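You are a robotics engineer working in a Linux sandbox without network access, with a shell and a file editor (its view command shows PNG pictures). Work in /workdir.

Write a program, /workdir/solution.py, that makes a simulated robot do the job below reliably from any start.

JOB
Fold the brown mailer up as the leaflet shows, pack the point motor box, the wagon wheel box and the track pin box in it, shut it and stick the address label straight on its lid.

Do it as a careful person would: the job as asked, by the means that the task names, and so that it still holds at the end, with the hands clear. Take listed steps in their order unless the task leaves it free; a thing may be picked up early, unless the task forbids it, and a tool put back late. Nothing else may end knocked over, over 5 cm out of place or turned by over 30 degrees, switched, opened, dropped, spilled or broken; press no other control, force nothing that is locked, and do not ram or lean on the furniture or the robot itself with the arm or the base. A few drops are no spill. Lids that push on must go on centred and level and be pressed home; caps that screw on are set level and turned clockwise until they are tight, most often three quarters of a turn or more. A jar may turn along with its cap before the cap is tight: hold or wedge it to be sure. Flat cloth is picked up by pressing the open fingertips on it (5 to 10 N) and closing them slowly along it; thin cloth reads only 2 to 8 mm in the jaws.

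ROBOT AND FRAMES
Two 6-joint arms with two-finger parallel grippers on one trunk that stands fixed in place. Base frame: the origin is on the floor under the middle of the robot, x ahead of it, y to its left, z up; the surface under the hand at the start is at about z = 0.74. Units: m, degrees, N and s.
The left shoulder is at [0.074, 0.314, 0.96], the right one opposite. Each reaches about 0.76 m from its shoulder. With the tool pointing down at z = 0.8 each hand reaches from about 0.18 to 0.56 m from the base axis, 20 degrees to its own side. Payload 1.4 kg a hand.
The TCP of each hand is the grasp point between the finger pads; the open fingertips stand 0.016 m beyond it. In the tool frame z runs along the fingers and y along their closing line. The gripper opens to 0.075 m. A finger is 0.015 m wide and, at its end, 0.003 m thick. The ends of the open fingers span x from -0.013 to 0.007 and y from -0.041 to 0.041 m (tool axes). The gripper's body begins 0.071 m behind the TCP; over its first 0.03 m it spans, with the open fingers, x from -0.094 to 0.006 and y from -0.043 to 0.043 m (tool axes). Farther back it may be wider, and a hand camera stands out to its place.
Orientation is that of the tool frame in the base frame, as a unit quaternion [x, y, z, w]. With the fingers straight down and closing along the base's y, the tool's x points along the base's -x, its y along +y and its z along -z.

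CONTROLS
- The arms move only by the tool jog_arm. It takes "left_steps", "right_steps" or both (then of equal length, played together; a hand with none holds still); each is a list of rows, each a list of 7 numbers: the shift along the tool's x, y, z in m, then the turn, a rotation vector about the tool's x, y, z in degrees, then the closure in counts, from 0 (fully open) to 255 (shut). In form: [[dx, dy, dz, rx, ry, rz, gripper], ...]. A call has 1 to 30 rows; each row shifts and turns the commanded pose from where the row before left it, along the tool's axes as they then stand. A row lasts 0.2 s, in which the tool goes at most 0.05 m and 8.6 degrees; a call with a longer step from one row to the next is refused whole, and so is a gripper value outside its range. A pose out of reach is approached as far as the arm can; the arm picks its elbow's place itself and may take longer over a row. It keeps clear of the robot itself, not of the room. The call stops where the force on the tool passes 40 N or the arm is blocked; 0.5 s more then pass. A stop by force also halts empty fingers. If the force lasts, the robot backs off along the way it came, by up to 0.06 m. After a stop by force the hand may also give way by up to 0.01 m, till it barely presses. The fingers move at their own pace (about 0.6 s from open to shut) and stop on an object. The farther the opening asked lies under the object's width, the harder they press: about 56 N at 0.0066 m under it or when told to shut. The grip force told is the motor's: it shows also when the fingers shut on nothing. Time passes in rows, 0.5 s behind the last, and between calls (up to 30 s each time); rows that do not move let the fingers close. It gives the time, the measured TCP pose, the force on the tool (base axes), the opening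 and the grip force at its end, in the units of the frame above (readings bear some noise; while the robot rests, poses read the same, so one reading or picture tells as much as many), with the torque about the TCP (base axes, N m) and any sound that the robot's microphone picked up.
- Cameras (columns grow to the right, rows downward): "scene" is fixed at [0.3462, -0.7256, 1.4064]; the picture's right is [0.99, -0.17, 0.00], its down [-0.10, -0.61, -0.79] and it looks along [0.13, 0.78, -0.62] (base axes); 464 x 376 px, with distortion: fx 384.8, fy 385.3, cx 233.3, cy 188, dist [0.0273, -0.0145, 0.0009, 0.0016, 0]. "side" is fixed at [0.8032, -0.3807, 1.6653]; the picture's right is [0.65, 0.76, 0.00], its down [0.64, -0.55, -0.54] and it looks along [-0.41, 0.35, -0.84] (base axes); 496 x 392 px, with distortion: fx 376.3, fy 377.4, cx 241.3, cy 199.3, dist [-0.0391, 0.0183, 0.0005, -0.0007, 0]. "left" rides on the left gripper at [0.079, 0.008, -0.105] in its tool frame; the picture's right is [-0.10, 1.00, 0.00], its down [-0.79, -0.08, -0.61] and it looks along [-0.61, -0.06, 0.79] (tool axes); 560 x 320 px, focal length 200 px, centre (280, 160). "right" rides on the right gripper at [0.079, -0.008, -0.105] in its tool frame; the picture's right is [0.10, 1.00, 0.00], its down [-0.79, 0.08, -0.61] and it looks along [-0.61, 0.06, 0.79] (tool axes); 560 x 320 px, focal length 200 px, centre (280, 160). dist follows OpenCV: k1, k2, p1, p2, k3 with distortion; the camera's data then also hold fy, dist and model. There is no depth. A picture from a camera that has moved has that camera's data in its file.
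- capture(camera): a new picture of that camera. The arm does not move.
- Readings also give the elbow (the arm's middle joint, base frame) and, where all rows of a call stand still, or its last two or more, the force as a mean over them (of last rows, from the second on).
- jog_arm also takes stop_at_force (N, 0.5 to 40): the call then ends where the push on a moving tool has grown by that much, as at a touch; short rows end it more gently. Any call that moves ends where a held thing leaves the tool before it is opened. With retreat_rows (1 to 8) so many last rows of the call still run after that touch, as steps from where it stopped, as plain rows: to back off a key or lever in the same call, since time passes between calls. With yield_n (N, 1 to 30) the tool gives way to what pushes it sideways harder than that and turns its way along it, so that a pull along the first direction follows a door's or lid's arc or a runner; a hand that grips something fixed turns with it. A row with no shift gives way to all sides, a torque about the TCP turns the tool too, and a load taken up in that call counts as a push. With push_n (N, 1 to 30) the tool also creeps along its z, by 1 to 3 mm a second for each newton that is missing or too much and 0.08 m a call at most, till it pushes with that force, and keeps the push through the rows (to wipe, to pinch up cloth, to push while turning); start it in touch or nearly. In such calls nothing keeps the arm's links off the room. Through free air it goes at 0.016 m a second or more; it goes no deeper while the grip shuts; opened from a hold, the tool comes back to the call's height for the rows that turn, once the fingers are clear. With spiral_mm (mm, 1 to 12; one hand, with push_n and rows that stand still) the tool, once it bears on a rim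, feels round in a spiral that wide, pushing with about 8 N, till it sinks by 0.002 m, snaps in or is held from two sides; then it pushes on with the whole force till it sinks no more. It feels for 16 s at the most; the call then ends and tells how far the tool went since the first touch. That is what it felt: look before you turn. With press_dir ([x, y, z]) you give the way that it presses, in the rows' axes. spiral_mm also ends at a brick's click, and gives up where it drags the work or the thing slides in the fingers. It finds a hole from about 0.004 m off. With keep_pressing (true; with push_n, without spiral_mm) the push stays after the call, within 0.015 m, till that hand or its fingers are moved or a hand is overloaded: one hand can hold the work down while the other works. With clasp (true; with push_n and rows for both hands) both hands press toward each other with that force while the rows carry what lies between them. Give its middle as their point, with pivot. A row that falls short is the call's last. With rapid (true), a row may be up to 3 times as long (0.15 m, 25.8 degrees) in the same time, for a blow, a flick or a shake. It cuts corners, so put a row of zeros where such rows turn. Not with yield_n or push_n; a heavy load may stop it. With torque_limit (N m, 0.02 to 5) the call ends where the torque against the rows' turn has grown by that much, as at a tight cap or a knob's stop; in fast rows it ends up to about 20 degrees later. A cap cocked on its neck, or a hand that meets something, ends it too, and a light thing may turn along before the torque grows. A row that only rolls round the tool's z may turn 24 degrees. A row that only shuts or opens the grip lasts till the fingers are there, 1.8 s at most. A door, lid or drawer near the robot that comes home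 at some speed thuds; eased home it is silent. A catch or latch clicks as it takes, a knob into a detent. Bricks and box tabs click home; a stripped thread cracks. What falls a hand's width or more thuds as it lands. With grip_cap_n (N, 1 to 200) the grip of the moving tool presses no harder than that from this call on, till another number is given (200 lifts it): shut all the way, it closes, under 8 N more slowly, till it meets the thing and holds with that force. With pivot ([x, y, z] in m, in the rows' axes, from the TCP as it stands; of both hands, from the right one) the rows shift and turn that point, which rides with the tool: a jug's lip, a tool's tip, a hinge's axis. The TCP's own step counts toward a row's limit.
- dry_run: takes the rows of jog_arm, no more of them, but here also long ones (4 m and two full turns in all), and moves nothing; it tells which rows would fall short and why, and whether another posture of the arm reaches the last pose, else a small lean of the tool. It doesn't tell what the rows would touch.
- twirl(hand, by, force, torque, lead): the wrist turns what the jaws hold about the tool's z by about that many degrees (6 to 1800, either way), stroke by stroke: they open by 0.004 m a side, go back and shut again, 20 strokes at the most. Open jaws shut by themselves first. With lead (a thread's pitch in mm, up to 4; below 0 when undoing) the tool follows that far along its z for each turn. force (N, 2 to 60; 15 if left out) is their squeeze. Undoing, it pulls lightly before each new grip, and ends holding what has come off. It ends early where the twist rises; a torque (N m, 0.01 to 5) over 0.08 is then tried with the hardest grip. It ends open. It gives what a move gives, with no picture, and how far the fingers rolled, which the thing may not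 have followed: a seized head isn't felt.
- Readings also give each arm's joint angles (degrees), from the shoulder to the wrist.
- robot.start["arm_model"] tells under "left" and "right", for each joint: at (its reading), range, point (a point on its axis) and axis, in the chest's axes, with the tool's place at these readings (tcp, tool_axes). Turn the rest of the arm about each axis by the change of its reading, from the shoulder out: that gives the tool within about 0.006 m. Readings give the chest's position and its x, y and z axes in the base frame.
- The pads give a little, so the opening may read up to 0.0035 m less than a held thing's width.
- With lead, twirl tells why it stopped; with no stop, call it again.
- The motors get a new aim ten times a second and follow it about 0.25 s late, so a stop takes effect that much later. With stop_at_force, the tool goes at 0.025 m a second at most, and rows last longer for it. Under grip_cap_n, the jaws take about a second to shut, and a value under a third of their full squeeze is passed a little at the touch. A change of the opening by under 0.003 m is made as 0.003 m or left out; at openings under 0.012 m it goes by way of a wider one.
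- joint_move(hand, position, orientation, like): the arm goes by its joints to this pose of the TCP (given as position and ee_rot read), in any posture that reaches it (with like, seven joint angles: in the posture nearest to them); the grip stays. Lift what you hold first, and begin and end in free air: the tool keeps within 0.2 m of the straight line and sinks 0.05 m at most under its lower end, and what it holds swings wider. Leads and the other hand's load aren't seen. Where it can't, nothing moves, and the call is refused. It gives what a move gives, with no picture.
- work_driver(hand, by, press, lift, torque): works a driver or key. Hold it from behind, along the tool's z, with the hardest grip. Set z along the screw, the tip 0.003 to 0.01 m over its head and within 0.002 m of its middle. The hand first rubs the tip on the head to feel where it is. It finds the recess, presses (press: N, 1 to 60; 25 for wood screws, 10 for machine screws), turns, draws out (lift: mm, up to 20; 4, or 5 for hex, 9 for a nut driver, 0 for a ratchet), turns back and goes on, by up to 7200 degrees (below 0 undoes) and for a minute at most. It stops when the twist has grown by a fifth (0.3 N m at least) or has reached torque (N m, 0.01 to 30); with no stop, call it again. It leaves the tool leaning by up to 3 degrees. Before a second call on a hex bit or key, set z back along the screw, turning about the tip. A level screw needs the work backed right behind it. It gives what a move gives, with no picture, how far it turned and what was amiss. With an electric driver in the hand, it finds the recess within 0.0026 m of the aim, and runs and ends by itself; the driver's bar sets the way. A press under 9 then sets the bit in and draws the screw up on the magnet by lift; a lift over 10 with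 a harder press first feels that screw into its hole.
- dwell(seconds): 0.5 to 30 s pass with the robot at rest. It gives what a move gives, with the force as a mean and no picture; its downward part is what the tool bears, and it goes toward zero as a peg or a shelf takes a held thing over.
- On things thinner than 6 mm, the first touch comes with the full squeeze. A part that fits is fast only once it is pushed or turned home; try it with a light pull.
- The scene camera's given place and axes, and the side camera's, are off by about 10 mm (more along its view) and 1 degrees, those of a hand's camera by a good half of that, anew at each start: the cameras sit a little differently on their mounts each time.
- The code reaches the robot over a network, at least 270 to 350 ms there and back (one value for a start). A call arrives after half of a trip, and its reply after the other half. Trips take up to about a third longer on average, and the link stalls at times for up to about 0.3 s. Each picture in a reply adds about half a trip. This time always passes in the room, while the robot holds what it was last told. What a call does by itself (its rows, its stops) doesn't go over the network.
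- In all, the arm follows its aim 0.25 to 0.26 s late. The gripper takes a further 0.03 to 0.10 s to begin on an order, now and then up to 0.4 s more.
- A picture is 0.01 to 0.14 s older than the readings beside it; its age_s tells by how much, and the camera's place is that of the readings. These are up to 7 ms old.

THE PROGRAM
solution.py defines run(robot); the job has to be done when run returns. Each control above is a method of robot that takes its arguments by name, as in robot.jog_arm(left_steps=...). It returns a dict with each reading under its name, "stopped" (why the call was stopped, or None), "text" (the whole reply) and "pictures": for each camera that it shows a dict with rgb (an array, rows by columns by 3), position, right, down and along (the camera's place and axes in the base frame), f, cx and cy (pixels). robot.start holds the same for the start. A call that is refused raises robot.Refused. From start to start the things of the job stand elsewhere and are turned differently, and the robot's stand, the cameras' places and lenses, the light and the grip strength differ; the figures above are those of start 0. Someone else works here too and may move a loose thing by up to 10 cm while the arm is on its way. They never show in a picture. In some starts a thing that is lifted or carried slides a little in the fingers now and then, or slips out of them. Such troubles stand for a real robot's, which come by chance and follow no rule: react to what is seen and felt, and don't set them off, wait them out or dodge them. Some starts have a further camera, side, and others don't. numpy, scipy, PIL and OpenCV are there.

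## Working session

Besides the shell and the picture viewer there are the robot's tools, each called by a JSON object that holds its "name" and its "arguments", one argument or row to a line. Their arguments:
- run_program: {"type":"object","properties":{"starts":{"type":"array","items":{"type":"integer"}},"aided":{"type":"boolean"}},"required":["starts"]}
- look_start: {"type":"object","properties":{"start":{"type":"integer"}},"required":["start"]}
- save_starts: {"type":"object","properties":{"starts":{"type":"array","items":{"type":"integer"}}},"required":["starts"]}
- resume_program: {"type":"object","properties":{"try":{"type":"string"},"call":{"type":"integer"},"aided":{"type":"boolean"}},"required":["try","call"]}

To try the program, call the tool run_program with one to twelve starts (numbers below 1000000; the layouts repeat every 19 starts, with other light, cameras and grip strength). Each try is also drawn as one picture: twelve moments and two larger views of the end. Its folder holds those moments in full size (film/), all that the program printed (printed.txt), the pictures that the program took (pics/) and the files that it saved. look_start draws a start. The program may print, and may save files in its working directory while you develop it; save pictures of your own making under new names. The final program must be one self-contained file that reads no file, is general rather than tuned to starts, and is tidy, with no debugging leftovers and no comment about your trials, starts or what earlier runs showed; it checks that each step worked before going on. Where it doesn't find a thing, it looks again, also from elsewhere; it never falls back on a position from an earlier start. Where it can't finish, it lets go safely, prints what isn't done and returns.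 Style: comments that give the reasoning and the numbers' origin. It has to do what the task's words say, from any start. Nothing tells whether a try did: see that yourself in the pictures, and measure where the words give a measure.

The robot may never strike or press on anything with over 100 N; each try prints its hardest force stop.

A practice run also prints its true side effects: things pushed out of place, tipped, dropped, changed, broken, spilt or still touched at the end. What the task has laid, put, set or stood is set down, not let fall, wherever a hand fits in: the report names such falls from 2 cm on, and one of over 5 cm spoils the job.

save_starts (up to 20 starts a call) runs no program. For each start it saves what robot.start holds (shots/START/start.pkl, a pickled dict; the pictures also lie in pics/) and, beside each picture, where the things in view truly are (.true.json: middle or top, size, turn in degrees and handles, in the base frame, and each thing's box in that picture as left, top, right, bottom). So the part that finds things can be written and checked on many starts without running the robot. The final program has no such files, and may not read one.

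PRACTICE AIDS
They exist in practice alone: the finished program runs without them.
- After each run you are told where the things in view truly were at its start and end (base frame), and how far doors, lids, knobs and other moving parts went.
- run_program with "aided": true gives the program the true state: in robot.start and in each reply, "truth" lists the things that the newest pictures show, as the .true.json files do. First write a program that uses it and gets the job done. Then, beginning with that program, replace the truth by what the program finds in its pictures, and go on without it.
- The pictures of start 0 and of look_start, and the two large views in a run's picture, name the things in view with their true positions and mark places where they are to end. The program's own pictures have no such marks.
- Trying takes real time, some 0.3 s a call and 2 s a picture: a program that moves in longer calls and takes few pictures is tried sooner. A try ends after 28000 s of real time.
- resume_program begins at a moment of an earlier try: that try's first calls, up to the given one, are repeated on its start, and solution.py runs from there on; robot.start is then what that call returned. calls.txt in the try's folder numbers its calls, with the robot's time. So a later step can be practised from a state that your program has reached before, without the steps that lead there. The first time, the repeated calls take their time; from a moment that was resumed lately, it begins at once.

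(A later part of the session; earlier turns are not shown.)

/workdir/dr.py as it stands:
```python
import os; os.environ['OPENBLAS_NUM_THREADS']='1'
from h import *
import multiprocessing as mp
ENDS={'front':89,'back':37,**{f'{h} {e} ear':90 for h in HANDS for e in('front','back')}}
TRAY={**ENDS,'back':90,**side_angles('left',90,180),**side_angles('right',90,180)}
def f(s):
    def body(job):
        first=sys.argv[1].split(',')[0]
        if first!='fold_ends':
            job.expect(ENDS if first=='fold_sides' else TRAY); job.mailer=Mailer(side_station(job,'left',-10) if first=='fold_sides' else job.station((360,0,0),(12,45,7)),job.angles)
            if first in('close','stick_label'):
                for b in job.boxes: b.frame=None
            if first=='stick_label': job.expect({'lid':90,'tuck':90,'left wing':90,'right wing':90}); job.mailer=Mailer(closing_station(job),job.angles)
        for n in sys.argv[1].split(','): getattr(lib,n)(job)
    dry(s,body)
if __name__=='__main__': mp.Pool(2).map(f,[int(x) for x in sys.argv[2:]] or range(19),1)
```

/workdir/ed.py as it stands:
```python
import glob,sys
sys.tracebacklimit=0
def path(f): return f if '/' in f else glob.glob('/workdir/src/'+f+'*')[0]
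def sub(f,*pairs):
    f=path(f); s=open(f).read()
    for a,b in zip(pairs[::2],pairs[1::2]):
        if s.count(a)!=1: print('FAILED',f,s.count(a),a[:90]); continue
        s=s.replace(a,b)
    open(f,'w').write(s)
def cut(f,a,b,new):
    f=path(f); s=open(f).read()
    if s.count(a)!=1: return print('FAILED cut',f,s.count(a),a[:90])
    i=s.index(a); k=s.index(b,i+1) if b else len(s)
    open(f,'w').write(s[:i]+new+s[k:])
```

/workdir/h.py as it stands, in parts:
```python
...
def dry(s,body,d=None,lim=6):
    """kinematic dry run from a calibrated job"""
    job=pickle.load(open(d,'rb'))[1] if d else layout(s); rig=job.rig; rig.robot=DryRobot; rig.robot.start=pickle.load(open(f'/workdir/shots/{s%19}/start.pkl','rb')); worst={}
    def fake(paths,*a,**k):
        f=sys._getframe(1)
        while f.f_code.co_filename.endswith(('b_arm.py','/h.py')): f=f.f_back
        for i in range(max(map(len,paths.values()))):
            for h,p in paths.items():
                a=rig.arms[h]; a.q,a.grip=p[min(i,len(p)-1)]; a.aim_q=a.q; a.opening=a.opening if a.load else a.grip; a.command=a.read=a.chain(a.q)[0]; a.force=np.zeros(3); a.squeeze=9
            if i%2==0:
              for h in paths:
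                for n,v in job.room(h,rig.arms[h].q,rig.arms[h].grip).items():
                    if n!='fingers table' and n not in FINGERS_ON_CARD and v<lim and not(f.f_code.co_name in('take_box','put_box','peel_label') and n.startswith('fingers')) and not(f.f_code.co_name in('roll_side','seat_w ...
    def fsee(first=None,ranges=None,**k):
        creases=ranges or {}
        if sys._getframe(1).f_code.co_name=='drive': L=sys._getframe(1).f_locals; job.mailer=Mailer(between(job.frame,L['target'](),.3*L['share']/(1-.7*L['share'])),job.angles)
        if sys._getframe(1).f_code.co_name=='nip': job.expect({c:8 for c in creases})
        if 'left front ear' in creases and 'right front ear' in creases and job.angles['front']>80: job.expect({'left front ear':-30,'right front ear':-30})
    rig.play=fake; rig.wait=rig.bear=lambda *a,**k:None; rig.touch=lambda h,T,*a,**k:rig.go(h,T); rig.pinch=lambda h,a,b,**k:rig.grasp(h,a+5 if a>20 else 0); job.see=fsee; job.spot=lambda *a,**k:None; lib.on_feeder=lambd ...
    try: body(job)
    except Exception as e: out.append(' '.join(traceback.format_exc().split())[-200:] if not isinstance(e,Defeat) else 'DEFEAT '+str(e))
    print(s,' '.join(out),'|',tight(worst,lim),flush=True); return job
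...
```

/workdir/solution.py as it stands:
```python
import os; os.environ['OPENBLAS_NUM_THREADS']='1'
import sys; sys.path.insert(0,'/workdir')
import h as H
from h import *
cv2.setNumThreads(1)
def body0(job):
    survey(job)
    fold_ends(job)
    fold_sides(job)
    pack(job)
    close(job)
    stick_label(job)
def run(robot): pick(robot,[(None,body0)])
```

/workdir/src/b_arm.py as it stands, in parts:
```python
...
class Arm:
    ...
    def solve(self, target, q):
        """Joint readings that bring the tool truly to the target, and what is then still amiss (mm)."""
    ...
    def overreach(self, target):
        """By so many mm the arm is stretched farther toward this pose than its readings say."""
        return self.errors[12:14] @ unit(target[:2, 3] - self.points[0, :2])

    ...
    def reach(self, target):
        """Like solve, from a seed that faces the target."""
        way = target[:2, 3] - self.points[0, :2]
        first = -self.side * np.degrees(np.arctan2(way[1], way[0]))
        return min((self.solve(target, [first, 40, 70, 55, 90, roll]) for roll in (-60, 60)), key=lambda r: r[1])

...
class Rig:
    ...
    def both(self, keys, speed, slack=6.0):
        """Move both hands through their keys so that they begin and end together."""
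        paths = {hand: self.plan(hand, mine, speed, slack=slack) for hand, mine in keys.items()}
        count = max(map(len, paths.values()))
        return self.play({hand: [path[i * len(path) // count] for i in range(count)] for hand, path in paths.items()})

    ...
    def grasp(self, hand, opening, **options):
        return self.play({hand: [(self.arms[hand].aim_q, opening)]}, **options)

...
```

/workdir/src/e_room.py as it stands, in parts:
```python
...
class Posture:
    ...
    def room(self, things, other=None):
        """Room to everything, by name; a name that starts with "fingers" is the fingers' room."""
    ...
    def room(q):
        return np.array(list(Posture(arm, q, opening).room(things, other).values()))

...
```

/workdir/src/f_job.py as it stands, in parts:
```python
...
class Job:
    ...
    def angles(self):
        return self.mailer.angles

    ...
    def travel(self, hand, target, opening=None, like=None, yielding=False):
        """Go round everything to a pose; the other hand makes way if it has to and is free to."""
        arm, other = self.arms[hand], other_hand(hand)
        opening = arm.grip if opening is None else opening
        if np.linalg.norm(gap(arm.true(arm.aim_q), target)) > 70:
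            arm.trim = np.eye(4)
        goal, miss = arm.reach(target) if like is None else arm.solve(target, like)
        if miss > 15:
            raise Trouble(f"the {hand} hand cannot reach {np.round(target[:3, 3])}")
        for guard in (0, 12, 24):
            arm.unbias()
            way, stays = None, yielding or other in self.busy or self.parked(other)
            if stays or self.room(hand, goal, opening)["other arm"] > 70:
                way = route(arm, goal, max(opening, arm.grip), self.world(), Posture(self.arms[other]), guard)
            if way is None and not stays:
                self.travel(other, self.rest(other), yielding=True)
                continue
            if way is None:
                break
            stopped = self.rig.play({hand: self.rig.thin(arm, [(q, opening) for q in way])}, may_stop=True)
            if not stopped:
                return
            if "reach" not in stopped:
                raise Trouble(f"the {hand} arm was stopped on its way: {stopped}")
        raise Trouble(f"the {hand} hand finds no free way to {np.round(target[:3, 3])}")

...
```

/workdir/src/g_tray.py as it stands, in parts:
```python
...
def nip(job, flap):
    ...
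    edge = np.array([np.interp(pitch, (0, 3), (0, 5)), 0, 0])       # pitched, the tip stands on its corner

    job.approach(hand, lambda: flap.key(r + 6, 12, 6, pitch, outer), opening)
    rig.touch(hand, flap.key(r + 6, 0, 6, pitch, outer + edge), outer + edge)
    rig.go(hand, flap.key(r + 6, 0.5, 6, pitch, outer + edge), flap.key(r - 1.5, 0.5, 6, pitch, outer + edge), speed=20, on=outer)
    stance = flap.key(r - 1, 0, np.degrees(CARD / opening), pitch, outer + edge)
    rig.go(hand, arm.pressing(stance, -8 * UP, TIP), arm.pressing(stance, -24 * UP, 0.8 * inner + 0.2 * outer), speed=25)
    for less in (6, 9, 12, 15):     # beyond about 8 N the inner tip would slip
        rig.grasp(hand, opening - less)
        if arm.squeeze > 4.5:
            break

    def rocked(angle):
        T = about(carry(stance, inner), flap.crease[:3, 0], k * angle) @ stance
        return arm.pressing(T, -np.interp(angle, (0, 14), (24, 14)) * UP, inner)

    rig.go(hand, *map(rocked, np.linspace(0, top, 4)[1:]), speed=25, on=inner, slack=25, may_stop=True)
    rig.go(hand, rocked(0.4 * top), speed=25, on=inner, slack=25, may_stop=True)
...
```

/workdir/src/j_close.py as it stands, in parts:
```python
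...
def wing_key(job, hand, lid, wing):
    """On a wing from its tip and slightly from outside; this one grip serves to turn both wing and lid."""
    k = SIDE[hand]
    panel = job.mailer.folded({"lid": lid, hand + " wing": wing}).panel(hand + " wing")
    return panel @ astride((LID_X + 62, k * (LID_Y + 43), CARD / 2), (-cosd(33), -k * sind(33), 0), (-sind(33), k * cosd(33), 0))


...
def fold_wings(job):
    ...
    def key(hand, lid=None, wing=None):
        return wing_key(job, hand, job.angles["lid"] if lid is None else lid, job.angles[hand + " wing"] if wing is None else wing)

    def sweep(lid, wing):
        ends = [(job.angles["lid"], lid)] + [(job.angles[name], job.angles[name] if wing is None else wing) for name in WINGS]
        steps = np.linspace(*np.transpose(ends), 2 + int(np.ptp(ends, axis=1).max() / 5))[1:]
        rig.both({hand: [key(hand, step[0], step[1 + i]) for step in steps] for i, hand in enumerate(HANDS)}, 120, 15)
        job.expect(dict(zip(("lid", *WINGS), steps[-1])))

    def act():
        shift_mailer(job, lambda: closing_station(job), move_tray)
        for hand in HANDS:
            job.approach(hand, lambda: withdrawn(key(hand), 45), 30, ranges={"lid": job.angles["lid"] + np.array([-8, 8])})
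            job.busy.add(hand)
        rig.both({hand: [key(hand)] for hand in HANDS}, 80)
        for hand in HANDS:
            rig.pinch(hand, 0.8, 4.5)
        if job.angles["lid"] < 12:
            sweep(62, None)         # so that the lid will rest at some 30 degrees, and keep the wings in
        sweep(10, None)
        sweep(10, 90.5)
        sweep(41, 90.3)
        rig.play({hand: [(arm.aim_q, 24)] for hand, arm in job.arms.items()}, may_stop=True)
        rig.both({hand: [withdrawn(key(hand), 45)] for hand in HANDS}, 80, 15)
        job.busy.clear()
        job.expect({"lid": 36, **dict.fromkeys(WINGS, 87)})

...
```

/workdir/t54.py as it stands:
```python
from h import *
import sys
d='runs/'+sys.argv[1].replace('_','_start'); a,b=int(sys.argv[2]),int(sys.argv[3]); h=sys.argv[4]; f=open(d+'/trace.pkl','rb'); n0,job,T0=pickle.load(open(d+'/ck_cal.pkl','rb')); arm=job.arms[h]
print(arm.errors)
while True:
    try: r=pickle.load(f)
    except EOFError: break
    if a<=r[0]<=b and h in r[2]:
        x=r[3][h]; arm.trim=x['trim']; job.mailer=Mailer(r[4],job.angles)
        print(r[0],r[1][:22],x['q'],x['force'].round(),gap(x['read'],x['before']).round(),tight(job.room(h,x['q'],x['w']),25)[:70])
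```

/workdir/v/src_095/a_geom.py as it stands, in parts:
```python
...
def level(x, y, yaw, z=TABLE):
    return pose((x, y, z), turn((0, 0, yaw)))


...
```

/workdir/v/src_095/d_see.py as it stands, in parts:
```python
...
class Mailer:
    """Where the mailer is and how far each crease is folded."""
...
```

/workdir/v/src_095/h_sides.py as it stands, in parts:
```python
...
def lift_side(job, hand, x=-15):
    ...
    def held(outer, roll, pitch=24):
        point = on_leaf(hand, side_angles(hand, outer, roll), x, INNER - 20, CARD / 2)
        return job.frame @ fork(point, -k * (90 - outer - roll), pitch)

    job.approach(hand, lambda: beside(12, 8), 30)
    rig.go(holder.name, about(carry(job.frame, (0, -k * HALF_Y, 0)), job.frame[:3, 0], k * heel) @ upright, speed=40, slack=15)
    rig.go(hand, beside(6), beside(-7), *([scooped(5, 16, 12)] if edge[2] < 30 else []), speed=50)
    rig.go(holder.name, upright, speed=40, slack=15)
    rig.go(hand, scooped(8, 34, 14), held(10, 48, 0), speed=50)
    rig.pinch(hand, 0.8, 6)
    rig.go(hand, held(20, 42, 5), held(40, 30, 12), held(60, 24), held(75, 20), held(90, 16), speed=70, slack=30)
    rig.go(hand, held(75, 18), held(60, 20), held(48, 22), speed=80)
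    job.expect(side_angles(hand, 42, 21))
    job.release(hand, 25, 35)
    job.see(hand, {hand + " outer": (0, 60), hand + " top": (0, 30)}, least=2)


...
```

```bash
cd /workdir && cat > t61.py <<'EOF'
from h import *
for s in (57,58,60,61,62,65,74):
    n,job,T=pickle.load(open(f'runs/095_start{s}/ck_cal.pkl','rb')); out=[]
    for x in (460,468,477):
        job.mailer=Mailer(level(x,-10,0),{'back':90,'front':90})
        r=[]
        for h in HANDS:
            a=job.arms[h]; a.trim=np.eye(4)
            r+=[round(a.reach(wing_key(job,h,l,0))[1]) for l in (-2,2,6)]
            q=a.reach(wing_key(job,h,2,0))[0]
            for l in (20,40,62): q,m=a.solve(wing_key(job,h,l,0),q)
            r+=[round(m),round(job.room(h,q,3)['stand'])]
        out.append(r)
    print(s,[round(job.arms[h].overreach(level(500,0,0))) for h in HANDS],*out)
EOF
python3 t61.py; python3 t54.py 095_61 326 334 left | cut -c1-200;  python3 t54.py 095_65 370 384 left | cut -c1-200
```

```text
57 [0, 8] [0, 0, 0, 0, 19, 0, 0, 0, 0, 20] [0, 0, 0, 0, 21, 0, 0, 0, 0, 20] [0, 0, 0, 0, 30, 0, 0, 0, 0, 20]
58 [8, -20] [0, 0, 0, 0, 17, 0, 0, 0, 0, 28] [0, 0, 0, 0, 19, 0, 0, 0, 0, 35] [0, 0, 0, 0, 28, 3, 0, 0, 0, 44]
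60 [-3, 7] [0, 0, 0, 0, 18, 0, 0, 0, 0, 20] [0, 0, 0, 0, 23, 0, 0, 0, 0, 20] [0, 0, 0, 0, 31, 0, 0, 0, 0, 20]
61 [8, 7] [0, 0, 0, 0, 20, 0, 0, 0, 0, 21] [0, 0, 0, 0, 20, 0, 0, 0, 0, 21] [0, 0, 0, 0, 20, 0, 0, 0, 0, 21]
62 [-2, 17] [0, 0, 0, 0, 20, 0, 0, 0, 0, 23] [0, 0, 0, 0, 20, 0, 0, 0, 0, 23] [0, 0, 0, 0, 24, 0, 0, 0, 0, 23]
65 [3, 1] [0, 0, 0, 0, 19, 0, 0, 0, 0, 22] [0, 0, 0, 0, 19, 0, 0, 0, 0, 22] [0, 0, 0, 0, 26, 0, 0, 0, 0, 25]
74 [10, -10] [0, 0, 0, 0, 19, 0, 0, 0, 0, 19] [0, 0, 0, 0, 19, 0, 0, 0, 0, 25] [0, 0, 0, 0, 25, 0, 0, 0, 0, 34]
[-0.4  0.8 -0.   2.5 -2.2 -3.9  0.   0.  -0.   0.3  0.7  0.  10.   1.3 -4.2 -0.  -1.2  0.2 -2.4 -1.9 -0.2  0.3 -0.8  0.3]
326 travel:129 travel:125 [-18.1  -2.5 109.1  69.   72.9 -79. ] [-1.  1. -0.] [  13. -354. -175.    7.   13.  -25.] 
[-0.1  0.9 -0.   0.9 -1.8 -0.8  0.   0.   0.   0.2  0.6 -0.   5.6  2.5 -2.2 -0.1 -1.2  0.  -8.1  0.3  0.7 -0.3 -0.6  0.2]
370 skim:366 fold:153 [ 56.8  31.9 123.2   0.4 107.8 -37.5] [-6.  3.  8.] [-3.  1. -2. -1.  1.  0.] f:table=-0 f:front=5
371 fold:154 stand_up:182 [ 55.8  32.5 121.4   3.1 106.4 -37.7] [-15.   1.  21.] [ 1. -5.  3. -2. -3. -0.] f:table=-1 f:front=4
372 fold:155 stand_up:182 [ 27.6  35.2 100.9  20.6  55.7 -53.8] [-5. -1.  0.] [-85. -11. -48.  29. -27.   9.] 
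373 fold:161 stand_up:182 [ 50.2  24.2 127.9  -8.2  98.3 -45.9] [0. 0. 1.] [ 79.  17.  12. -18.  26.  -6.] 
374 fold:163 stand_up:182 [ 50.7  17.1 126.1   1.   98.6 -45.3] [-0.  0. -1.] [  3.   1. -41.   0.   0.   1.] 
378 let_go:248 insist:269 [ 50.4  17.1 126.1   0.9  98.4 -45.4] [ 0. -0. -0.] [-4. -2.  0.  0. -0.  0.] 
379 let_go:255 insist:269 [ 50.8   7.9 126.9   9.2  98.5 -45.3] [ 1. -0. -0.] [ 13. -14. -40.   0.   0.   0.] 
382 travel:129 park:158 [-42.5  -1.3 107.8  73.2  72.8 -91.9] [ 0.  0. -0.] [  82. -439.  -81.    6.  -29.  -38.] 
```

```bash
cd /workdir && cat > e1.py <<'EOF'
from ed import *
sub('j_close','''        return wing_key(job, hand, job.angles["lid"] if lid is None else lid, job.angles[hand + " wing"] if wing is None else wing)
''','''        """Where the lid leans back, the hands do not follow it: they are at the end of their reach."""
        return wing_key(job, hand, max(job.angles["lid"], 2) if lid is None else lid, job.angles[hand + " wing"] if wing is None else wing)
''','''        rig.both({hand: [key(hand)] for hand in HANDS}, 80)
''','''        rig.both({hand: [key(hand)] for hand in HANDS}, 80, 12)
''','''        ends = [(job.angles["lid"], lid)] +''','''        ends = [(max(job.angles["lid"], 2), lid)] +''')
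sub('g_tray','''        rig.grasp(hand, opening - less)
''','''        rig.grasp(hand, opening - less, may_stop=True)
''')
sub('h_sides','''held(75, 20), held(90, 16), speed=70, slack=30)
''','''held(75, 20), held(90, 16), speed=70, slack=30, may_stop=True)
''')
sub('f_job','''            if not stopped:
                return
            if "reach"''','''            if not stopped or "blocked" in stopped and np.linalg.norm(gap(arm.now(), target)) < 20:
                return
            if "reach"''')
EOF
python3 e1.py; (python3 dr.py fold_ends,fold_sides) 2>&1 | cut -c1-230 | tail -30; ./build; python3 -m pyflakes solution.py; awk 'length>140' solution.py | wc -l
```

```text
0 ears(345,-0,0) back(429,-0,0) front(429,-0,0) twisted(365,-10,0) DEFEAT rolling the left side wall in | seat_wall:l:left front ear=-17 seat_wall:l:front=-5 seat_wall:l:table=-1 lift_side:r:lid=3 lift_side:r:right wing=3 hold_bac
1 ears(345,0,-0) back(426,22,-0) front(426,22,-0) twisted(362,10,-2) DEFEAT rolling the left side wall in | seat_wall:l:left front ear=-17 seat_wall:l:front=-5 seat_wall:l:table=-1 lift_side:r:lid=3 lift_side:r:right wing=3 hold_b
2 ears(345,-0,0) back(426,-21,0) front(426,-21,0) twisted(365,-20,0) DEFEAT rolling the left side wall in | seat_wall:l:left front ear=-17 seat_wall:l:front=-5 seat_wall:l:table=-1 lift_side:r:lid=3 lift_side:r:right wing=3 hold_b
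3 ears(363,-0,-0) back(454,-0,-0) front(454,-0,-0) twisted(365,-10,-0) DEFEAT rolling the left side wall in | seat_wall:l:left front ear=-17 seat_wall:l:front=-5 seat_wall:l:table=-1 lift_side:r:lid=3 lift_side:r:right wing=3 hold
4 ears(345,-0,0) back(436,-0,0) front(436,-0,0) twisted(365,-10,0) DEFEAT rolling the left side wall in | seat_wall:l:left front ear=-17 seat_wall:l:front=-5 seat_wall:l:table=-1 lift_side:r:lid=3 lift_side:r:right wing=3 hold_bac
5 ears(345,-10,-0) back(430,-34,3) front(430,-34,3) twisted(365,-10,0) DEFEAT rolling the left side wall in | seat_wall:l:left front ear=-17 seat_wall:l:front=-5 seat_wall:l:table=-1 lift_side:r:lid=3 lift_side:r:right wing=3 hold
6 ears(309,-50,-0) back(430,-11,-0) front(430,-11,-0) twisted(365,-50,-1) DEFEAT rolling the left side wall in | seat_wall:l:left front ear=-17 seat_wall:l:front=-5 seat_wall:l:table=-1 lift_side:r:lid=3 lift_side:r:right wing=3 h
7 ears(345,20,0) back(430,56,0) front(430,56,0) twisted(368,10,0) DEFEAT rolling the left side wall in | seat_wall:l:left front ear=-17 seat_wall:l:front=-5 seat_wall:l:table=-1 lift_side:r:lid=3 lift_side:r:right wing=3 hold_back
8 ears(368,0,-0) back(457,0,-0) front(457,0,-0) twisted(368,-10,-0) DEFEAT rolling the left side wall in | seat_wall:l:left front ear=-17 seat_wall:l:front=-5 seat_wall:l:table=-1 lift_side:r:lid=3 lift_side:r:right wing=3 hold_ba
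9 ears(345,-0,-0) back(424,-68,5) front(424,-68,5) twisted(365,-30,0) DEFEAT rolling the left side wall in | seat_wall:l:left front ear=-17 seat_wall:l:front=-5 seat_wall:l:table=-1 lift_side:r:lid=3 lift_side:r:right wing=3 hold_
10 ears(345,-0,-0) back(429,-0,-0) front(429,-0,-0) twisted(365,-10,-0) DEFEAT rolling the left side wall in | seat_wall:l:left front ear=-17 seat_wall:l:front=-5 seat_wall:l:table=-1 lift_side:r:lid=3 lift_side:r:right wing=3 hol
11 ears(327,-0,0) back(430,-0,0) front(430,-0,0) twisted(365,-10,0) DEFEAT rolling the left side wall in | seat_wall:l:left front ear=-17 seat_wall:l:front=-5 seat_wall:l:table=-1 lift_side:r:lid=3 lift_side:r:right wing=3 hold_ba
12 ears(345,-0,0) back(429,-0,0) front(429,-0,0) twisted(365,-10,0) DEFEAT rolling the left side wall in | seat_wall:l:left front ear=-17 seat_wall:l:front=-5 seat_wall:l:table=-1 lift_side:r:lid=3 lift_side:r:right wing=3 hold_ba
13 ears(354,-0,0) back(448,-0,0) front(448,-0,0) twisted(365,-10,0) DEFEAT rolling the left side wall in | seat_wall:l:left front ear=-17 seat_wall:l:front=-5 seat_wall:l:table=-1 lift_side:r:lid=3 lift_side:r:right wing=3 hold_ba
14 ears(327,-0,2) back(430,-56,-2) front(430,-56,-2) twisted(365,-30,-0) DEFEAT rolling the left side wall in | seat_wall:l:left front ear=-17 seat_wall:l:front=-5 seat_wall:l:table=-1 lift_side:r:lid=3 lift_side:r:right wing=3 ho
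15 ears(328,-10,2) back(430,-0,0) front(430,-0,0) twisted(365,-10,0) DEFEAT rolling the left side wall in | seat_wall:l:left front ear=-17 seat_wall:l:front=-5 seat_wall:l:table=-1 lift_side:r:lid=3 lift_side:r:right wing=3 hold_b
17 ears(354,-20,2) back(445,-101,2) front(445,-101,2) twisted(368,-30,0) DEFEAT rolling the left side wall in | seat_wall:l:left front ear=-17 seat_wall:l:front=-5 seat_wall:l:table=-1 lift_side:r:lid=3 lift_side:r:right wing=3 ho
16 ears(322,20,0) back(427,0,0) front(427,0,0) twisted(365,-10,0) DEFEAT rolling the left side wall in | seat_wall:l:left front ear=-17 seat_wall:l:front=-5 seat_wall:l:table=-1 lift_side:r:lid=3 lift_side:r:right wing=3 hold_back
18 ears(340,-10,-0) back(430,11,-0) front(430,11,-0) twisted(365,-10,-1) DEFEAT rolling the left side wall in | seat_wall:l:left front ear=-17 seat_wall:l:front=-5 seat_wall:l:table=-1 lift_side:r:lid=3 lift_side:r:right wing=3 ho
2781 lines
6
python3.13: No module named pyflakes
```

```bash
cd /workdir && sed -i 's/rig.wait=rig.bear=lambda \*a,\*\*k:None;/rig.wait=rig.bear=lambda *a,**k:setattr(rig,"clicks",rig.clicks+2);/' h.py && (python3 dr.py fold_sides) 2>&1 | cut -c1-200 | tail -20; cp -r src v/src_096; head -30 solution.py
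```

```text
1 left(358,0,-2) tray(365,110,-0) | lift_side:r:lid=3 lift_side:r:right wing=3 hold_back_up:r:right wing=4 Job.release:r:right wing=4 hold_back_up:r:lid=4 Job.release:r:lid=4 lift_side:r:tuck=5 Job.tr
0 left(381,-15,1) tray(365,10,0) | carry_along:l:left wing=-1 carry_along:l:lid=-1 lift_side:r:lid=3 lift_side:r:right wing=3 hold_back_up:r:right wing=4 Job.release:r:right wing=4 hold_back_up:r:lid=
2 left(381,-21,0) tray(365,10,0) | carry_along:l:left wing=-2 carry_along:l:lid=-1 lift_side:r:lid=3 lift_side:r:right wing=3 hold_back_up:r:right wing=4 Job.release:r:right wing=4 hold_back_up:r:lid=
3 left(365,-10,0) tray(365,-10,0) | lift_side:r:lid=3 lift_side:r:right wing=3 hold_back_up:r:right wing=4 Job.release:r:right wing=4 hold_back_up:r:lid=4 Job.release:r:lid=4 lift_side:r:tuck=5
4 left(365,-10,0) tray(365,-10,0) | lift_side:r:lid=3 lift_side:r:right wing=3 hold_back_up:r:right wing=4 Job.release:r:right wing=4 hold_back_up:r:lid=4 Job.release:r:lid=4 lift_side:r:tuck=5
5 left(365,-10,0) tray(365,-10,0) | lift_side:r:lid=3 lift_side:r:right wing=3 hold_back_up:r:right wing=4 Job.release:r:right wing=4 hold_back_up:r:lid=4 Job.release:r:lid=4 lift_side:r:tuck=5
6 left(365,-50,-1) tray(365,20,0) | lift_side:r:lid=3 lift_side:r:right wing=3 hold_back_up:r:right wing=4 Job.release:r:right wing=4 hold_back_up:r:lid=4 Job.release:r:lid=4 lift_side:r:tuck=5
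7 left(365,0,0) tray(368,130,-1) | lift_side:r:lid=3 lift_side:r:right wing=3 hold_back_up:r:right wing=4 Job.release:r:right wing=4 hold_back_up:r:lid=4 Job.release:r:lid=4 lift_side:r:tuck=5
8 left(368,-10,0) tray(368,30,0) | lift_side:r:lid=3 lift_side:r:right wing=3 hold_back_up:r:right wing=4 Job.release:r:right wing=4 hold_back_up:r:lid=4 Job.release:r:lid=4 lift_side:r:tuck=5
9 left(365,-30,0) tray(365,10,0) | lift_side:r:lid=3 lift_side:r:right wing=3 hold_back_up:r:right wing=4 Job.release:r:right wing=4 hold_back_up:r:lid=4 Job.release:r:lid=4 lift_side:r:tuck=5
10 left(365,-10,0) tray(365,-10,0) | lift_side:r:lid=3 lift_side:r:right wing=3 hold_back_up:r:right wing=4 Job.release:r:right wing=4 hold_back_up:r:lid=4 Job.release:r:lid=4 lift_side:r:tuck=5
11 left(365,-10,0) tray(365,50,0) | lift_side:r:lid=3 lift_side:r:right wing=3 hold_back_up:r:right wing=4 Job.release:r:right wing=4 hold_back_up:r:lid=4 Job.release:r:lid=4 lift_side:r:tuck=5
12 left(365,-10,0) tray(365,-10,0) | lift_side:r:lid=3 lift_side:r:right wing=3 hold_back_up:r:right wing=4 Job.release:r:right wing=4 hold_back_up:r:lid=4 Job.release:r:lid=4 lift_side:r:tuck=5
13 left(365,-10,0) tray(365,-10,0) | lift_side:r:lid=3 lift_side:r:right wing=3 hold_back_up:r:right wing=4 Job.release:r:right wing=4 hold_back_up:r:lid=4 Job.release:r:lid=4 lift_side:r:tuck=5
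14 left(365,-30,0) tray(365,20,0) | lift_side:r:lid=3 lift_side:r:right wing=3 hold_back_up:r:right wing=4 Job.release:r:right wing=4 hold_back_up:r:lid=4 Job.release:r:lid=4 lift_side:r:tuck=5
15 left(365,-10,0) tray(365,80,0) | lift_side:r:lid=3 lift_side:r:right wing=3 hold_back_up:r:right wing=4 Job.release:r:right wing=4 hold_back_up:r:lid=4 Job.release:r:lid=4 lift_side:r:tuck=5
16 left(365,-10,0) tray(365,70,1) | lift_side:r:lid=3 lift_side:r:right wing=3 hold_back_up:r:right wing=4 Job.release:r:right wing=4 hold_back_up:r:lid=4 Job.release:r:lid=4 lift_side:r:tuck=5
17 left(365,-50,0) tray(365,10,0) | lift_side:r:lid=3 lift_side:r:right wing=3 hold_back_up:r:right wing=4 Job.release:r:right wing=4 hold_back_up:r:lid=4 Job.release:r:lid=4 lift_side:r:tuck=5
18 left(365,-10,-1) tray(368,90,0) | lift_side:r:lid=3 lift_side:r:right wing=3 hold_back_up:r:right wing=4 Job.release:r:right wing=4 hold_back_up:r:lid=4 Job.release:r:lid=4 lift_side:r:tuck=5
import re
from copy import copy
from functools import cache
from itertools import product

import cv2
import numpy as np
from scipy.sparse.csgraph import dijkstra
from scipy.spatial import ConvexHull
from scipy.spatial.transform import Rotation

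# Lengths are in mm and angles in degrees unless a name says otherwise; poses are 4 x 4 matrices.
TABLE = 740.0                       # height of the table top, from the task
HANDS = ("left", "right")
SIDE = {"left": 1, "right": -1}     # sign of y on each hand's own side
UP = np.array([0.0, 0.0, 1.0])


class Trouble(Exception):
    """A step did not work."""


class Defeat(Exception):
    """A step did not work however often it was tried."""


# ---------------------------------------------------------------- poses

def unit(v):
    v = np.asarray(v, float)
```

{"name": "run_program", "arguments": {
  "starts": [75,76,77,78,79,80,81,82,83,84,85,86],
  "aided": false
}}

```text
start 75: the program ran to its end; ended at 1228 s after 826 calls; force stops 0; side effects: none; picture: runs/096_start75/film.png
truly, at the start (base frame, m): brown mailer middle [0.308, 0.026, 0.741], turned -89.0 degrees; point motor box middle [0.353, 0.404, 0.754], turned 99.0 degrees; brown mailer inside top [0.312, 0.026, 0.743], turned -89.0 degrees; wagon wheel box middle [0.434, 0.416, 0.754], turned 99.0 degrees; track pin box middle [0.515, 0.428, 0.754], turned 99.0 degrees; address label middle [0.414, -0.32, 0.815], turned -116.0 degrees; brown mailer front wall middle [0.216, 0.024, 0.741], turned to 0.0 degrees (shut 90.0, open 0.0); brown mailer right front ear middle [0.219, -0.091, 0.741], turned to -0.0 degrees (shut 90.0, open 0.0); brown mailer right outer wall middle [0.311, -0.104, 0.741], turned to -0.0 degrees (shut 90.0, open 0.0); brown mailer back wall middle [0.401, 0.028, 0.741], turned to -0.0 degrees (shut 90.0, open 0.0); brown mailer left front ear middle [0.214, 0.139, 0.741], turned to -0.0 degrees (shut 90.0, open 0.0); brown mailer left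 outer wall middle [0.306, 0.156, 0.741], turned to -0.0 degrees (shut 90.0, open 0.0); brown mailer right wall top middle [0.312, -0.144, 0.741], turned to 0.0 degrees (shut 90.0, open 0.0); brown mailer right back ear middle [0.402, -0.087, 0.741], turned to 0.0 degrees (shut 90.0, open 0.0); brown mailer left back ear middle [0.397, 0.143, 0.741], turned to 0.0 degrees (shut 90.0, open 0.0); brown mailer left wall top middle [0.305, 0.196, 0.741], turned to 0.0 degrees (shut 90.0, open 0.0)
truly, at the end (base frame, m): address label middle [0.484, -0.035, 0.814], turned -95.0 degrees; order board middle [0.432, 0.416, 0.743], turned 99.0 degrees; brown mailer left wall top middle [0.493, 0.077, 0.814], turned to 94.7 degrees (shut 90.0, open 0.0); label feeder middle [0.453, -0.338, 0.777], turned -116.0 degrees; brown mailer left outer wall middle [0.493, 0.081, 0.778], turned to 89.7 degrees (shut 90.0, open 0.0); brown mailer left inner wall middle [0.493, 0.074, 0.778], turned to 84.8 degrees (shut 90.0, open 0.0); brown mailer left lid wing middle [0.494, 0.069, 0.785], turned to 89.2 degrees (shut 90.0, open 0.0); brown mailer front wall middle [0.428, -0.007, 0.778], turned to 89.4 degrees (shut 90.0, open 0.0); brown mailer tuck flap middle [0.431, -0.007, 0.777], turned to 88.2 degrees (shut 90.0, open 0.0); brown mailer lid middle [0.485, -0.012, 0.812], turned to 91.4 degrees (shut 90.0, open 0.0)
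truly, parts that move: brown mailer front wall turns from 90 (shut) to 0 (open) degrees: 0 at the start, 0 to 154.3 on the way, 89.4 at the end; brown mailer right front ear turns from 90 (shut) to 0 (open) degrees: -0 at the start, -47 to 161.8 on the way, 89.5 at the end; brown mailer right outer wall turns from 90 (shut) to 0 (open) degrees: -0 at the start, -0.9 to 90.3 on the way, 89.6 at the end; brown mailer back wall turns from 90 (shut) to 0 (open) degrees: -0 at the start, -0 to 92.4 on the way, 91 at the end; brown mailer left front ear turns from 90 (shut) to 0 (open) degrees: -0 at the start, -47 to 160.8 on the way, 89.5 at the end; brown mailer left outer wall turns from 90 (shut) to 0 (open) degrees: -0 at the start, -0.2 to 90.3 on the way, 89.7 at the end; brown mailer right wall top turns from 90 (shut) to 0 (open) degrees: 0 at the start, -1 to 98.8 on the way, 92.9 at the end; brown mailer right back ear turns from 90 (shut) to 0 (open) degrees: 0 at the start, 0 to 164.1 on the way, 89.5 at the end
packing the wagon wheel box: the left arm was stopped on its way: stopped in row 13 (left hand): the held thing left the tool; the commanded pose is now the measured one
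The mailer is folded, packed, shut and labelled.

start 76: the program ran to its end; ended at 1229 s after 847 calls; force stops 0; side effects: none; picture: runs/096_start76/film.png
truly, at the start (base frame, m): brown mailer middle [0.381, -0.015, 0.741], turned -89.0 degrees; point motor box middle [0.573, 0.393, 0.754], turned -5.0 degrees; brown mailer inside top [0.385, -0.015, 0.743], turned -89.0 degrees; wagon wheel box middle [0.565, 0.311, 0.754], turned -5.0 degrees; track pin box middle [0.557, 0.229, 0.754], turned -5.0 degrees; address label middle [0.507, -0.368, 0.815], turned -97.0 degrees; brown mailer right front ear middle [0.291, -0.131, 0.741], turned to -0.0 degrees (shut 90.0, open 0.0); brown mailer front wall middle [0.288, -0.016, 0.741], turned to 0.0 degrees (shut 90.0, open 0.0); brown mailer right outer wall middle [0.382, -0.145, 0.741], turned to -0.0 degrees (shut 90.0, open 0.0); brown mailer right wall top middle [0.383, -0.185, 0.741], turned to 0.0 degrees (shut 90.0, open 0.0); brown mailer right inner wall middle [0.383, -0.224, 0.741], turned to 0.0 degrees (shut 90.0, open 0.0); brown mailer left front ear middle [0.288, 0.099, 0.741], turned to -0.0 degrees (shut 90.0, open 0.0); brown mailer right back ear middle [0.474, -0.13, 0.741], turned to 0.0 degrees (shut 90.0, open 0.0); brown mailer back wall middle [0.474, -0.014, 0.741], turned to -0.0 degrees (shut 90.0, open 0.0); brown mailer left outer wall middle [0.38, 0.115, 0.741], turned to -0.0 degrees (shut 90.0, open 0.0); brown mailer left wall top middle [0.38, 0.155, 0.741], turned to 0.0 degrees (shut 90.0, open 0.0)
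truly, at the end (base frame, m): address label middle [0.478, -0.038, 0.814], turned -96.0 degrees; order board middle [0.568, 0.314, 0.743], turned -6.0 degrees; brown mailer left wall top middle [0.484, 0.073, 0.814], turned to 94.7 degrees (shut 90.0, open 0.0); brown mailer left outer wall middle [0.484, 0.077, 0.778], turned to 89.7 degrees (shut 90.0, open 0.0); brown mailer left inner wall middle [0.484, 0.07, 0.778], turned to 84.8 degrees (shut 90.0, open 0.0); brown mailer left lid wing middle [0.485, 0.066, 0.785], turned to 89.2 degrees (shut 90.0, open 0.0); label feeder middle [0.55, -0.373, 0.777], turned -97.0 degrees; brown mailer front wall middle [0.42, -0.012, 0.778], turned to 89.4 degrees (shut 90.0, open 0.0); brown mailer tuck flap middle [0.422, -0.012, 0.777], turned to 88.2 degrees (shut 90.0, open 0.0); brown mailer lid middle [0.477, -0.016, 0.812], turned to 91.4 degrees (shut 90.0, open 0.0)
truly, parts that move: brown mailer right front ear turns from 90 (shut) to 0 (open) degrees: -0 at the start, -53.4 to 160.3 on the way, 89.5 at the end; brown mailer front wall turns from 90 (shut) to 0 (open) degrees: 0 at the start, 0 to 156.1 on the way, 89.4 at the end; brown mailer right outer wall turns from 90 (shut) to 0 (open) degrees: -0 at the start, -0.1 to 90.3 on the way, 89.6 at the end; brown mailer right wall top turns from 90 (shut) to 0 (open) degrees: 0 at the start, -0.2 to 98.6 on the way, 93.1 at the end; brown mailer right inner wall turns from 90 (shut) to 0 (open) degrees: 0 at the start, -0.3 to 110.5 on the way, 86.4 at the end; brown mailer left front ear turns from 90 (shut) to 0 (open) degrees: -0 at the start, -53.4 to 161.2 on the way, 89.5 at the end; brown mailer right back ear turns from 90 (shut) to 0 (open) degrees: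 0 at the start, 0 to 165.4 on the way, 89.5 at the end; brown mailer back wall turns from 90 (shut) to 0 (open) degrees: -0 at the start, -0 to 92.4 on the way, 91 at the end
The mailer is folded, packed, shut and labelled.

start 77: the program ran to its end; ended at 1260 s after 828 calls; force stops 0; side effects: none; picture: runs/096_start77/film.png
truly, at the start (base frame, m): brown mailer middle [0.28, 0.033, 0.741], turned -68.0 degrees; point motor box middle [0.299, 0.508, 0.754], turned 14.0 degrees; brown mailer inside top [0.284, 0.034, 0.743], turned -68.0 degrees; wagon wheel box middle [0.318, 0.429, 0.754], turned 14.0 degrees; track pin box middle [0.338, 0.349, 0.754], turned 14.0 degrees; address label middle [0.411, -0.299, 0.815], turned -113.0 degrees; order board middle [0.318, 0.431, 0.743], turned 14.0 degrees; brown mailer front wall middle [0.194, -0.001, 0.741], turned to -0.0 degrees (shut 90.0, open 0.0); brown mailer right outer wall middle [0.328, -0.088, 0.741], turned to -0.0 degrees (shut 90.0, open 0.0); brown mailer right front ear middle [0.237, -0.108, 0.741], turned to -0.0 degrees (shut 90.0, open 0.0); brown mailer back wall middle [0.367, 0.067, 0.741], turned to -0.0 degrees (shut 90.0, open 0.0); brown mailer right back ear middle [0.408, -0.041, 0.741], turned to 0.0 degrees (shut 90.0, open 0.0); brown mailer right wall top middle [0.343, -0.125, 0.741], turned to 0.0 degrees (shut 90.0, open 0.0); brown mailer left front ear middle [0.153, 0.106, 0.741], turned to -0.0 degrees (shut 90.0, open 0.0); brown mailer left outer wall middle [0.232, 0.154, 0.741], turned to -0.0 degrees (shut 90.0, open 0.0); brown mailer left inner wall middle [0.203, 0.227, 0.741], turned to 0.0 degrees (shut 90.0, open 0.0)
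truly, at the end (base frame, m): brown mailer middle [0.447, -0.005, 0.741], turned -96.0 degrees; point motor box middle [0.452, -0.009, 0.751], turned -7.0 degrees; wagon wheel box middle [0.457, -0.008, 0.768], turned 1.0 degrees; track pin box middle [0.463, -0.021, 0.784], turned -97.0 degrees; address label middle [0.411, -0.299, 0.815], turned -113.0 degrees; order board middle [0.321, 0.434, 0.743], turned 13.0 degrees; label feeder middle [0.451, -0.316, 0.777], turned -113.0 degrees; brown mailer left lid wing middle [0.451, 0.078, 0.825], turned to 88.5 degrees (shut 90.0, open 0.0); brown mailer left wall top middle [0.456, 0.084, 0.814], turned to 93.8 degrees (shut 90.0, open 0.0); brown mailer left outer wall middle [0.457, 0.088, 0.778], turned to 89.6 degrees (shut 90.0, open 0.0); brown mailer left inner wall middle [0.456, 0.081, 0.778], turned to 85.6 degrees (shut 90.0, open 0.0); brown mailer tuck flap middle [0.387, 0.001, 0.899], turned to 1.3 degrees (shut 90.0, open 0.0); brown mailer lid middle [0.458, -0.006, 0.847], turned to 52.5 degrees (shut 90.0, open 0.0); brown mailer front wall middle [0.39, 0.001, 0.778], turned to 89.6 degrees (shut 90.0, open 0.0); brown mailer right wall top middle [0.437, -0.095, 0.814], turned to 93.8 degrees (shut 90.0, open 0.0); brown mailer right lid wing middle [0.433, -0.087, 0.825], turned to 88.5 degrees (shut 90.0, open 0.0)
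truly, parts that move: brown mailer front wall turns from 90 (shut) to 0 (open) degrees: -0 at the start, -0 to 152.3 on the way, 89.6 at the end; brown mailer right outer wall turns from 90 (shut) to 0 (open) degrees: -0 at the start, -0.9 to 90.3 on the way, 89.6 at the end; brown mailer right front ear turns from 90 (shut) to 0 (open) degrees: -0 at the start, -38.9 to 160.9 on the way, 89.5 at the end; brown mailer back wall turns from 90 (shut) to 0 (open) degrees: -0 at the start, -0 to 92.4 on the way, 91 at the end; brown mailer right back ear turns from 90 (shut) to 0 (open) degrees: 0 at the start, 0 to 166 on the way, 89.5 at the end; brown mailer right wall top turns from 90 (shut) to 0 (open) degrees: 0 at the start, -1 to 99.4 on the way, 93.8 at the end; brown mailer left front ear turns from 90 (shut) to 0 (open) degrees: -0 at the start, -38.9 to 160.8 on the way, 89.5 at the end; brown mailer left outer wall turns from 90 (shut) to 0 (open) degrees: -0 at the start, -1.6 to 90.3 on the way, 89.6 at the end
packing the point motor box: the left arm was stopped on its way: stopped in row 1 (left hand): the held thing left the tool; the commanded pose is now the measured one
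creasing the tuck flap: the left hand cannot reach [401.  95. 908.], by 15 mm
creasing the tuck flap: the left hand cannot reach [405. 108. 910.]
creasing the tuck flap: the left hand cannot reach [381.  59. 891.], by 24 mm
Given up (creasing the tuck flap). Not done: shutting the lid, sticking the label on.

start 78: the program ran to its end; ended at 1292 s after 895 calls; force stops 0; side effects: none; picture: runs/096_start78/film.png
truly, at the start (base frame, m): brown mailer middle [0.381, -0.021, 0.741], turned -90.0 degrees; point motor box middle [0.488, 0.444, 0.754], turned -35.0 degrees; brown mailer inside top [0.385, -0.021, 0.743], turned -90.0 degrees; wagon wheel box middle [0.441, 0.376, 0.754], turned -35.0 degrees; track pin box middle [0.394, 0.309, 0.754], turned -35.0 degrees; address label middle [0.452, -0.401, 0.815], turned -81.0 degrees; brown mailer front wall middle [0.288, -0.021, 0.741], turned to 0.0 degrees (shut 90.0, open 0.0); brown mailer right front ear middle [0.29, -0.137, 0.741], turned to -0.0 degrees (shut 90.0, open 0.0); brown mailer right outer wall middle [0.381, -0.151, 0.741], turned to -0.0 degrees (shut 90.0, open 0.0); brown mailer right wall top middle [0.381, -0.191, 0.741], turned to 0.0 degrees (shut 90.0, open 0.0); brown mailer left inner wall middle [0.381, 0.188, 0.741], turned to 0.0 degrees (shut 90.0, open 0.0); brown mailer back wall middle [0.474, -0.021, 0.741], turned to -0.0 degrees (shut 90.0, open 0.0); brown mailer right back ear middle [0.473, -0.136, 0.741], turned to 0.0 degrees (shut 90.0, open 0.0); brown mailer right inner wall middle [0.381, -0.23, 0.741], turned to 0.0 degrees (shut 90.0, open 0.0); brown mailer left wall top middle [0.381, 0.149, 0.741], turned to 0.0 degrees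 (shut 90.0, open 0.0); brown mailer left front ear middle [0.289, 0.094, 0.741], turned to -0.0 degrees (shut 90.0, open 0.0)
truly, at the end (base frame, m): address label middle [0.472, -0.033, 0.814], turned -94.0 degrees; label feeder middle [0.494, -0.394, 0.777], turned -81.0 degrees; order board middle [0.451, 0.38, 0.743], turned -35.0 degrees; brown mailer right wall top middle [0.463, -0.099, 0.814], turned to 93.1 degrees (shut 90.0, open 0.0); brown mailer right outer wall middle [0.463, -0.103, 0.778], turned to 89.6 degrees (shut 90.0, open 0.0); brown mailer right inner wall middle [0.463, -0.096, 0.778], turned to 86.5 degrees (shut 90.0, open 0.0); brown mailer left wall top middle [0.478, 0.08, 0.814], turned to 94.7 degrees (shut 90.0, open 0.0); brown mailer left outer wall middle [0.478, 0.084, 0.778], turned to 89.7 degrees (shut 90.0, open 0.0); brown mailer left inner wall middle [0.478, 0.076, 0.778], turned to 84.7 degrees (shut 90.0, open 0.0); brown mailer left lid wing middle [0.48, 0.072, 0.785], turned to 89.2 degrees (shut 90.0, open 0.0); brown mailer lid middle [0.471, -0.01, 0.812], turned to 91.4 degrees (shut 90.0, open 0.0); brown mailer front wall middle [0.414, -0.005, 0.778], turned to 89.4 degrees (shut 90.0, open 0.0); brown mailer tuck flap middle [0.417, -0.005, 0.777], turned to 88.2 degrees (shut 90.0, open 0.0)
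truly, parts that move: brown mailer front wall turns from 90 (shut) to 0 (open) degrees: 0 at the start, 0 to 155.7 on the way, 89.4 at the end; brown mailer right front ear turns from 90 (shut) to 0 (open) degrees: -0 at the start, -49.4 to 161.5 on the way, 89.5 at the end; brown mailer right outer wall turns from 90 (shut) to 0 (open) degrees: -0 at the start, -0.1 to 90.3 on the way, 89.6 at the end; brown mailer right wall top turns from 90 (shut) to 0 (open) degrees: 0 at the start, -0.4 to 99.4 on the way, 93.1 at the end; brown mailer left inner wall turns from 90 (shut) to 0 (open) degrees: 0 at the start, -0.1 to 109.2 on the way, 84.7 at the end; brown mailer back wall turns from 90 (shut) to 0 (open) degrees: -0 at the start, -0 to 92.4 on the way, 91 at the end; brown mailer right back ear turns from 90 (shut) to 0 (open) degrees: 0 at the start, 0 to 167.3 on the way, 89.5 at the end; brown mailer right inner wall turns from 90 (shut) to 0 (open) degrees: 0 at the start, -0.4 to 110.6 on the way, 86.5 at the end
rolling the right side wall in: the move was stopped: stopped in row 1 (right hand): the held thing left the tool; the commanded pose is now the measured one
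packing the wagon wheel box: the left arm was stopped on its way: stopped in row 1 (left hand): the held thing left the tool; the commanded pose is now the measured one
The mailer is folded, packed, shut and labelled.

start 79: the program ran to its end; ended at 1302 s after 849 calls; force stops 0; side effects: none; picture: runs/096_start79/film.png
truly, at the start (base frame, m): brown mailer middle [0.43, -0.065, 0.741], turned -92.0 degrees; point motor box middle [0.617, 0.411, 0.754], turned 10.0 degrees; brown mailer inside top [0.434, -0.065, 0.743], turned -92.0 degrees; wagon wheel box middle [0.63, 0.33, 0.754], turned 10.0 degrees; track pin box middle [0.644, 0.25, 0.754], turned 10.0 degrees; address label middle [0.527, -0.446, 0.815], turned -95.0 degrees; brown mailer left inner wall middle [0.438, 0.144, 0.741], turned to 0.0 degrees (shut 90.0, open 0.0); brown mailer left wall top middle [0.436, 0.105, 0.741], turned to 0.0 degrees (shut 90.0, open 0.0); brown mailer left front ear middle [0.343, 0.054, 0.741], turned to -0.0 degrees (shut 90.0, open 0.0); brown mailer left outer wall middle [0.435, 0.065, 0.741], turned to -0.0 degrees (shut 90.0, open 0.0); brown mailer left back ear middle [0.526, 0.046, 0.741], turned to 0.0 degrees (shut 90.0, open 0.0); brown mailer right inner wall middle [0.421, -0.274, 0.741], turned to 0.0 degrees (shut 90.0, open 0.0); brown mailer front wall middle [0.337, -0.061, 0.741], turned to 0.0 degrees (shut 90.0, open 0.0); brown mailer right wall top middle [0.423, -0.235, 0.741], turned to 0.0 degrees (shut 90.0, open 0.0); brown mailer right front ear middle [0.334, -0.177, 0.741], turned to -0.0 degrees (shut 90.0, open 0.0); label feeder middle [0.57, -0.45, 0.777], turned -95.0 degrees
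truly, at the end (base frame, m): address label middle [0.473, -0.038, 0.814], turned -93.0 degrees; label feeder middle [0.569, -0.449, 0.777], turned -95.0 degrees; brown mailer left wall top middle [0.478, 0.073, 0.814], turned to 92.9 degrees (shut 90.0, open 0.0); brown mailer left outer wall middle [0.478, 0.077, 0.778], turned to 89.6 degrees (shut 90.0, open 0.0); brown mailer left inner wall middle [0.477, 0.07, 0.778], turned to 86.8 degrees (shut 90.0, open 0.0); order board middle [0.633, 0.333, 0.743], turned 10.0 degrees; brown mailer front wall middle [0.415, -0.013, 0.778], turned to 89.4 degrees (shut 90.0, open 0.0); brown mailer right wall top middle [0.465, -0.107, 0.814], turned to 94.7 degrees (shut 90.0, open 0.0); brown mailer lid middle [0.472, -0.017, 0.812], turned to 91.5 degrees (shut 90.0, open 0.0)
truly, parts that move: brown mailer left inner wall turns from 90 (shut) to 0 (open) degrees: 0 at the start, -0.1 to 110.9 on the way, 86.8 at the end; brown mailer left wall top turns from 90 (shut) to 0 (open) degrees: 0 at the start, 0 to 98.9 on the way, 92.9 at the end; brown mailer left front ear turns from 90 (shut) to 0 (open) degrees: -0 at the start, -48.3 to 159.7 on the way, 89.5 at the end; brown mailer left outer wall turns from 90 (shut) to 0 (open) degrees: -0 at the start, -1.4 to 90.3 on the way, 89.6 at the end; brown mailer left back ear turns from 90 (shut) to 0 (open) degrees: 0 at the start, 0 to 163.8 on the way, 89.6 at the end; brown mailer right inner wall turns from 90 (shut) to 0 (open) degrees: 0 at the start, -0.5 to 101.6 on the way, 84.8 at the end; brown mailer front wall turns from 90 (shut) to 0 (open) degrees: 0 at the start, 0 to 154.5 on the way, 89.4 at the end; brown mailer right wall top turns from 90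 (shut) to 0 (open) degrees: 0 at the start, -0.5 to 98.4 on the way, 94.7 at the end
The mailer is folded, packed, shut and labelled.

start 80: the program ran to its end; ended at 1307 s after 900 calls; force stops 0; side effects: none; picture: runs/096_start80/film.png
truly, at the start (base frame, m): brown mailer middle [0.418, -0.017, 0.741], turned -97.0 degrees; point motor box middle [0.698, 0.307, 0.754], turned -145.0 degrees; brown mailer inside top [0.422, -0.017, 0.743], turned -97.0 degrees; wagon wheel box middle [0.651, 0.374, 0.754], turned -145.0 degrees; track pin box middle [0.604, 0.441, 0.754], turned -145.0 degrees; address label middle [0.53, -0.363, 0.815], turned -89.0 degrees; brown mailer left front ear middle [0.342, 0.109, 0.741], turned to -0.0 degrees (shut 90.0, open 0.0); brown mailer left inner wall middle [0.444, 0.19, 0.741], turned to 0.0 degrees (shut 90.0, open 0.0); brown mailer left wall top middle [0.439, 0.152, 0.741], turned to 0.0 degrees (shut 90.0, open 0.0); brown mailer left outer wall middle [0.434, 0.112, 0.741], turned to -0.0 degrees (shut 90.0, open 0.0); brown mailer front wall middle [0.326, -0.005, 0.741], turned to 0.0 degrees (shut 90.0, open 0.0); brown mailer left back ear middle [0.523, 0.086, 0.741], turned to 0.0 degrees (shut 90.0, open 0.0); brown mailer right inner wall middle [0.392, -0.224, 0.741], turned to 0.0 degrees (shut 90.0, open 0.0); brown mailer right wall top middle [0.397, -0.185, 0.741], turned to 0.0 degrees (shut 90.0, open 0.0); label feeder middle [0.573, -0.362, 0.777], turned -89.0 degrees; brown mailer back wall middle [0.51, -0.029, 0.741], turned to -0.0 degrees (shut 90.0, open 0.0)
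truly, at the end (base frame, m): brown mailer middle [0.465, -0.011, 0.741], turned -90.0 degrees; point motor box middle [0.456, -0.018, 0.751], turned 180.0 degrees; brown mailer inside top [0.469, -0.011, 0.743], turned -90.0 degrees; wagon wheel box middle [0.652, 0.374, 0.754], turned -145.0 degrees; track pin box middle [0.604, 0.441, 0.754], turned -145.0 degrees; address label middle [0.53, -0.363, 0.815], turned -89.0 degrees; label feeder middle [0.573, -0.362, 0.777], turned -89.0 degrees; brown mailer right lid wing middle [0.522, -0.12, 0.869], turned to 0.3 degrees (shut 90.0, open 0.0); brown mailer right wall top middle [0.465, -0.101, 0.815], turned to 82.5 degrees (shut 90.0, open 0.0); brown mailer left lid wing middle [0.523, 0.098, 0.869], turned to 0.3 degrees (shut 90.0, open 0.0); brown mailer left wall top middle [0.465, 0.079, 0.815], turned to 81.8 degrees (shut 90.0, open 0.0); brown mailer right outer wall middle [0.465, -0.104, 0.778], turned to 89.7 degrees (shut 90.0, open 0.0); brown mailer right inner wall middle [0.465, -0.097, 0.779], turned to 96.9 degrees (shut 90.0, open 0.0); brown mailer left outer wall middle [0.465, 0.083, 0.778], turned to 89.7 degrees (shut 90.0, open 0.0); brown mailer left inner wall middle [0.465, 0.076, 0.78], turned to 97.6 degrees (shut 90.0, open 0.0); order board middle [0.653, 0.373, 0.743], turned -145.0 degrees
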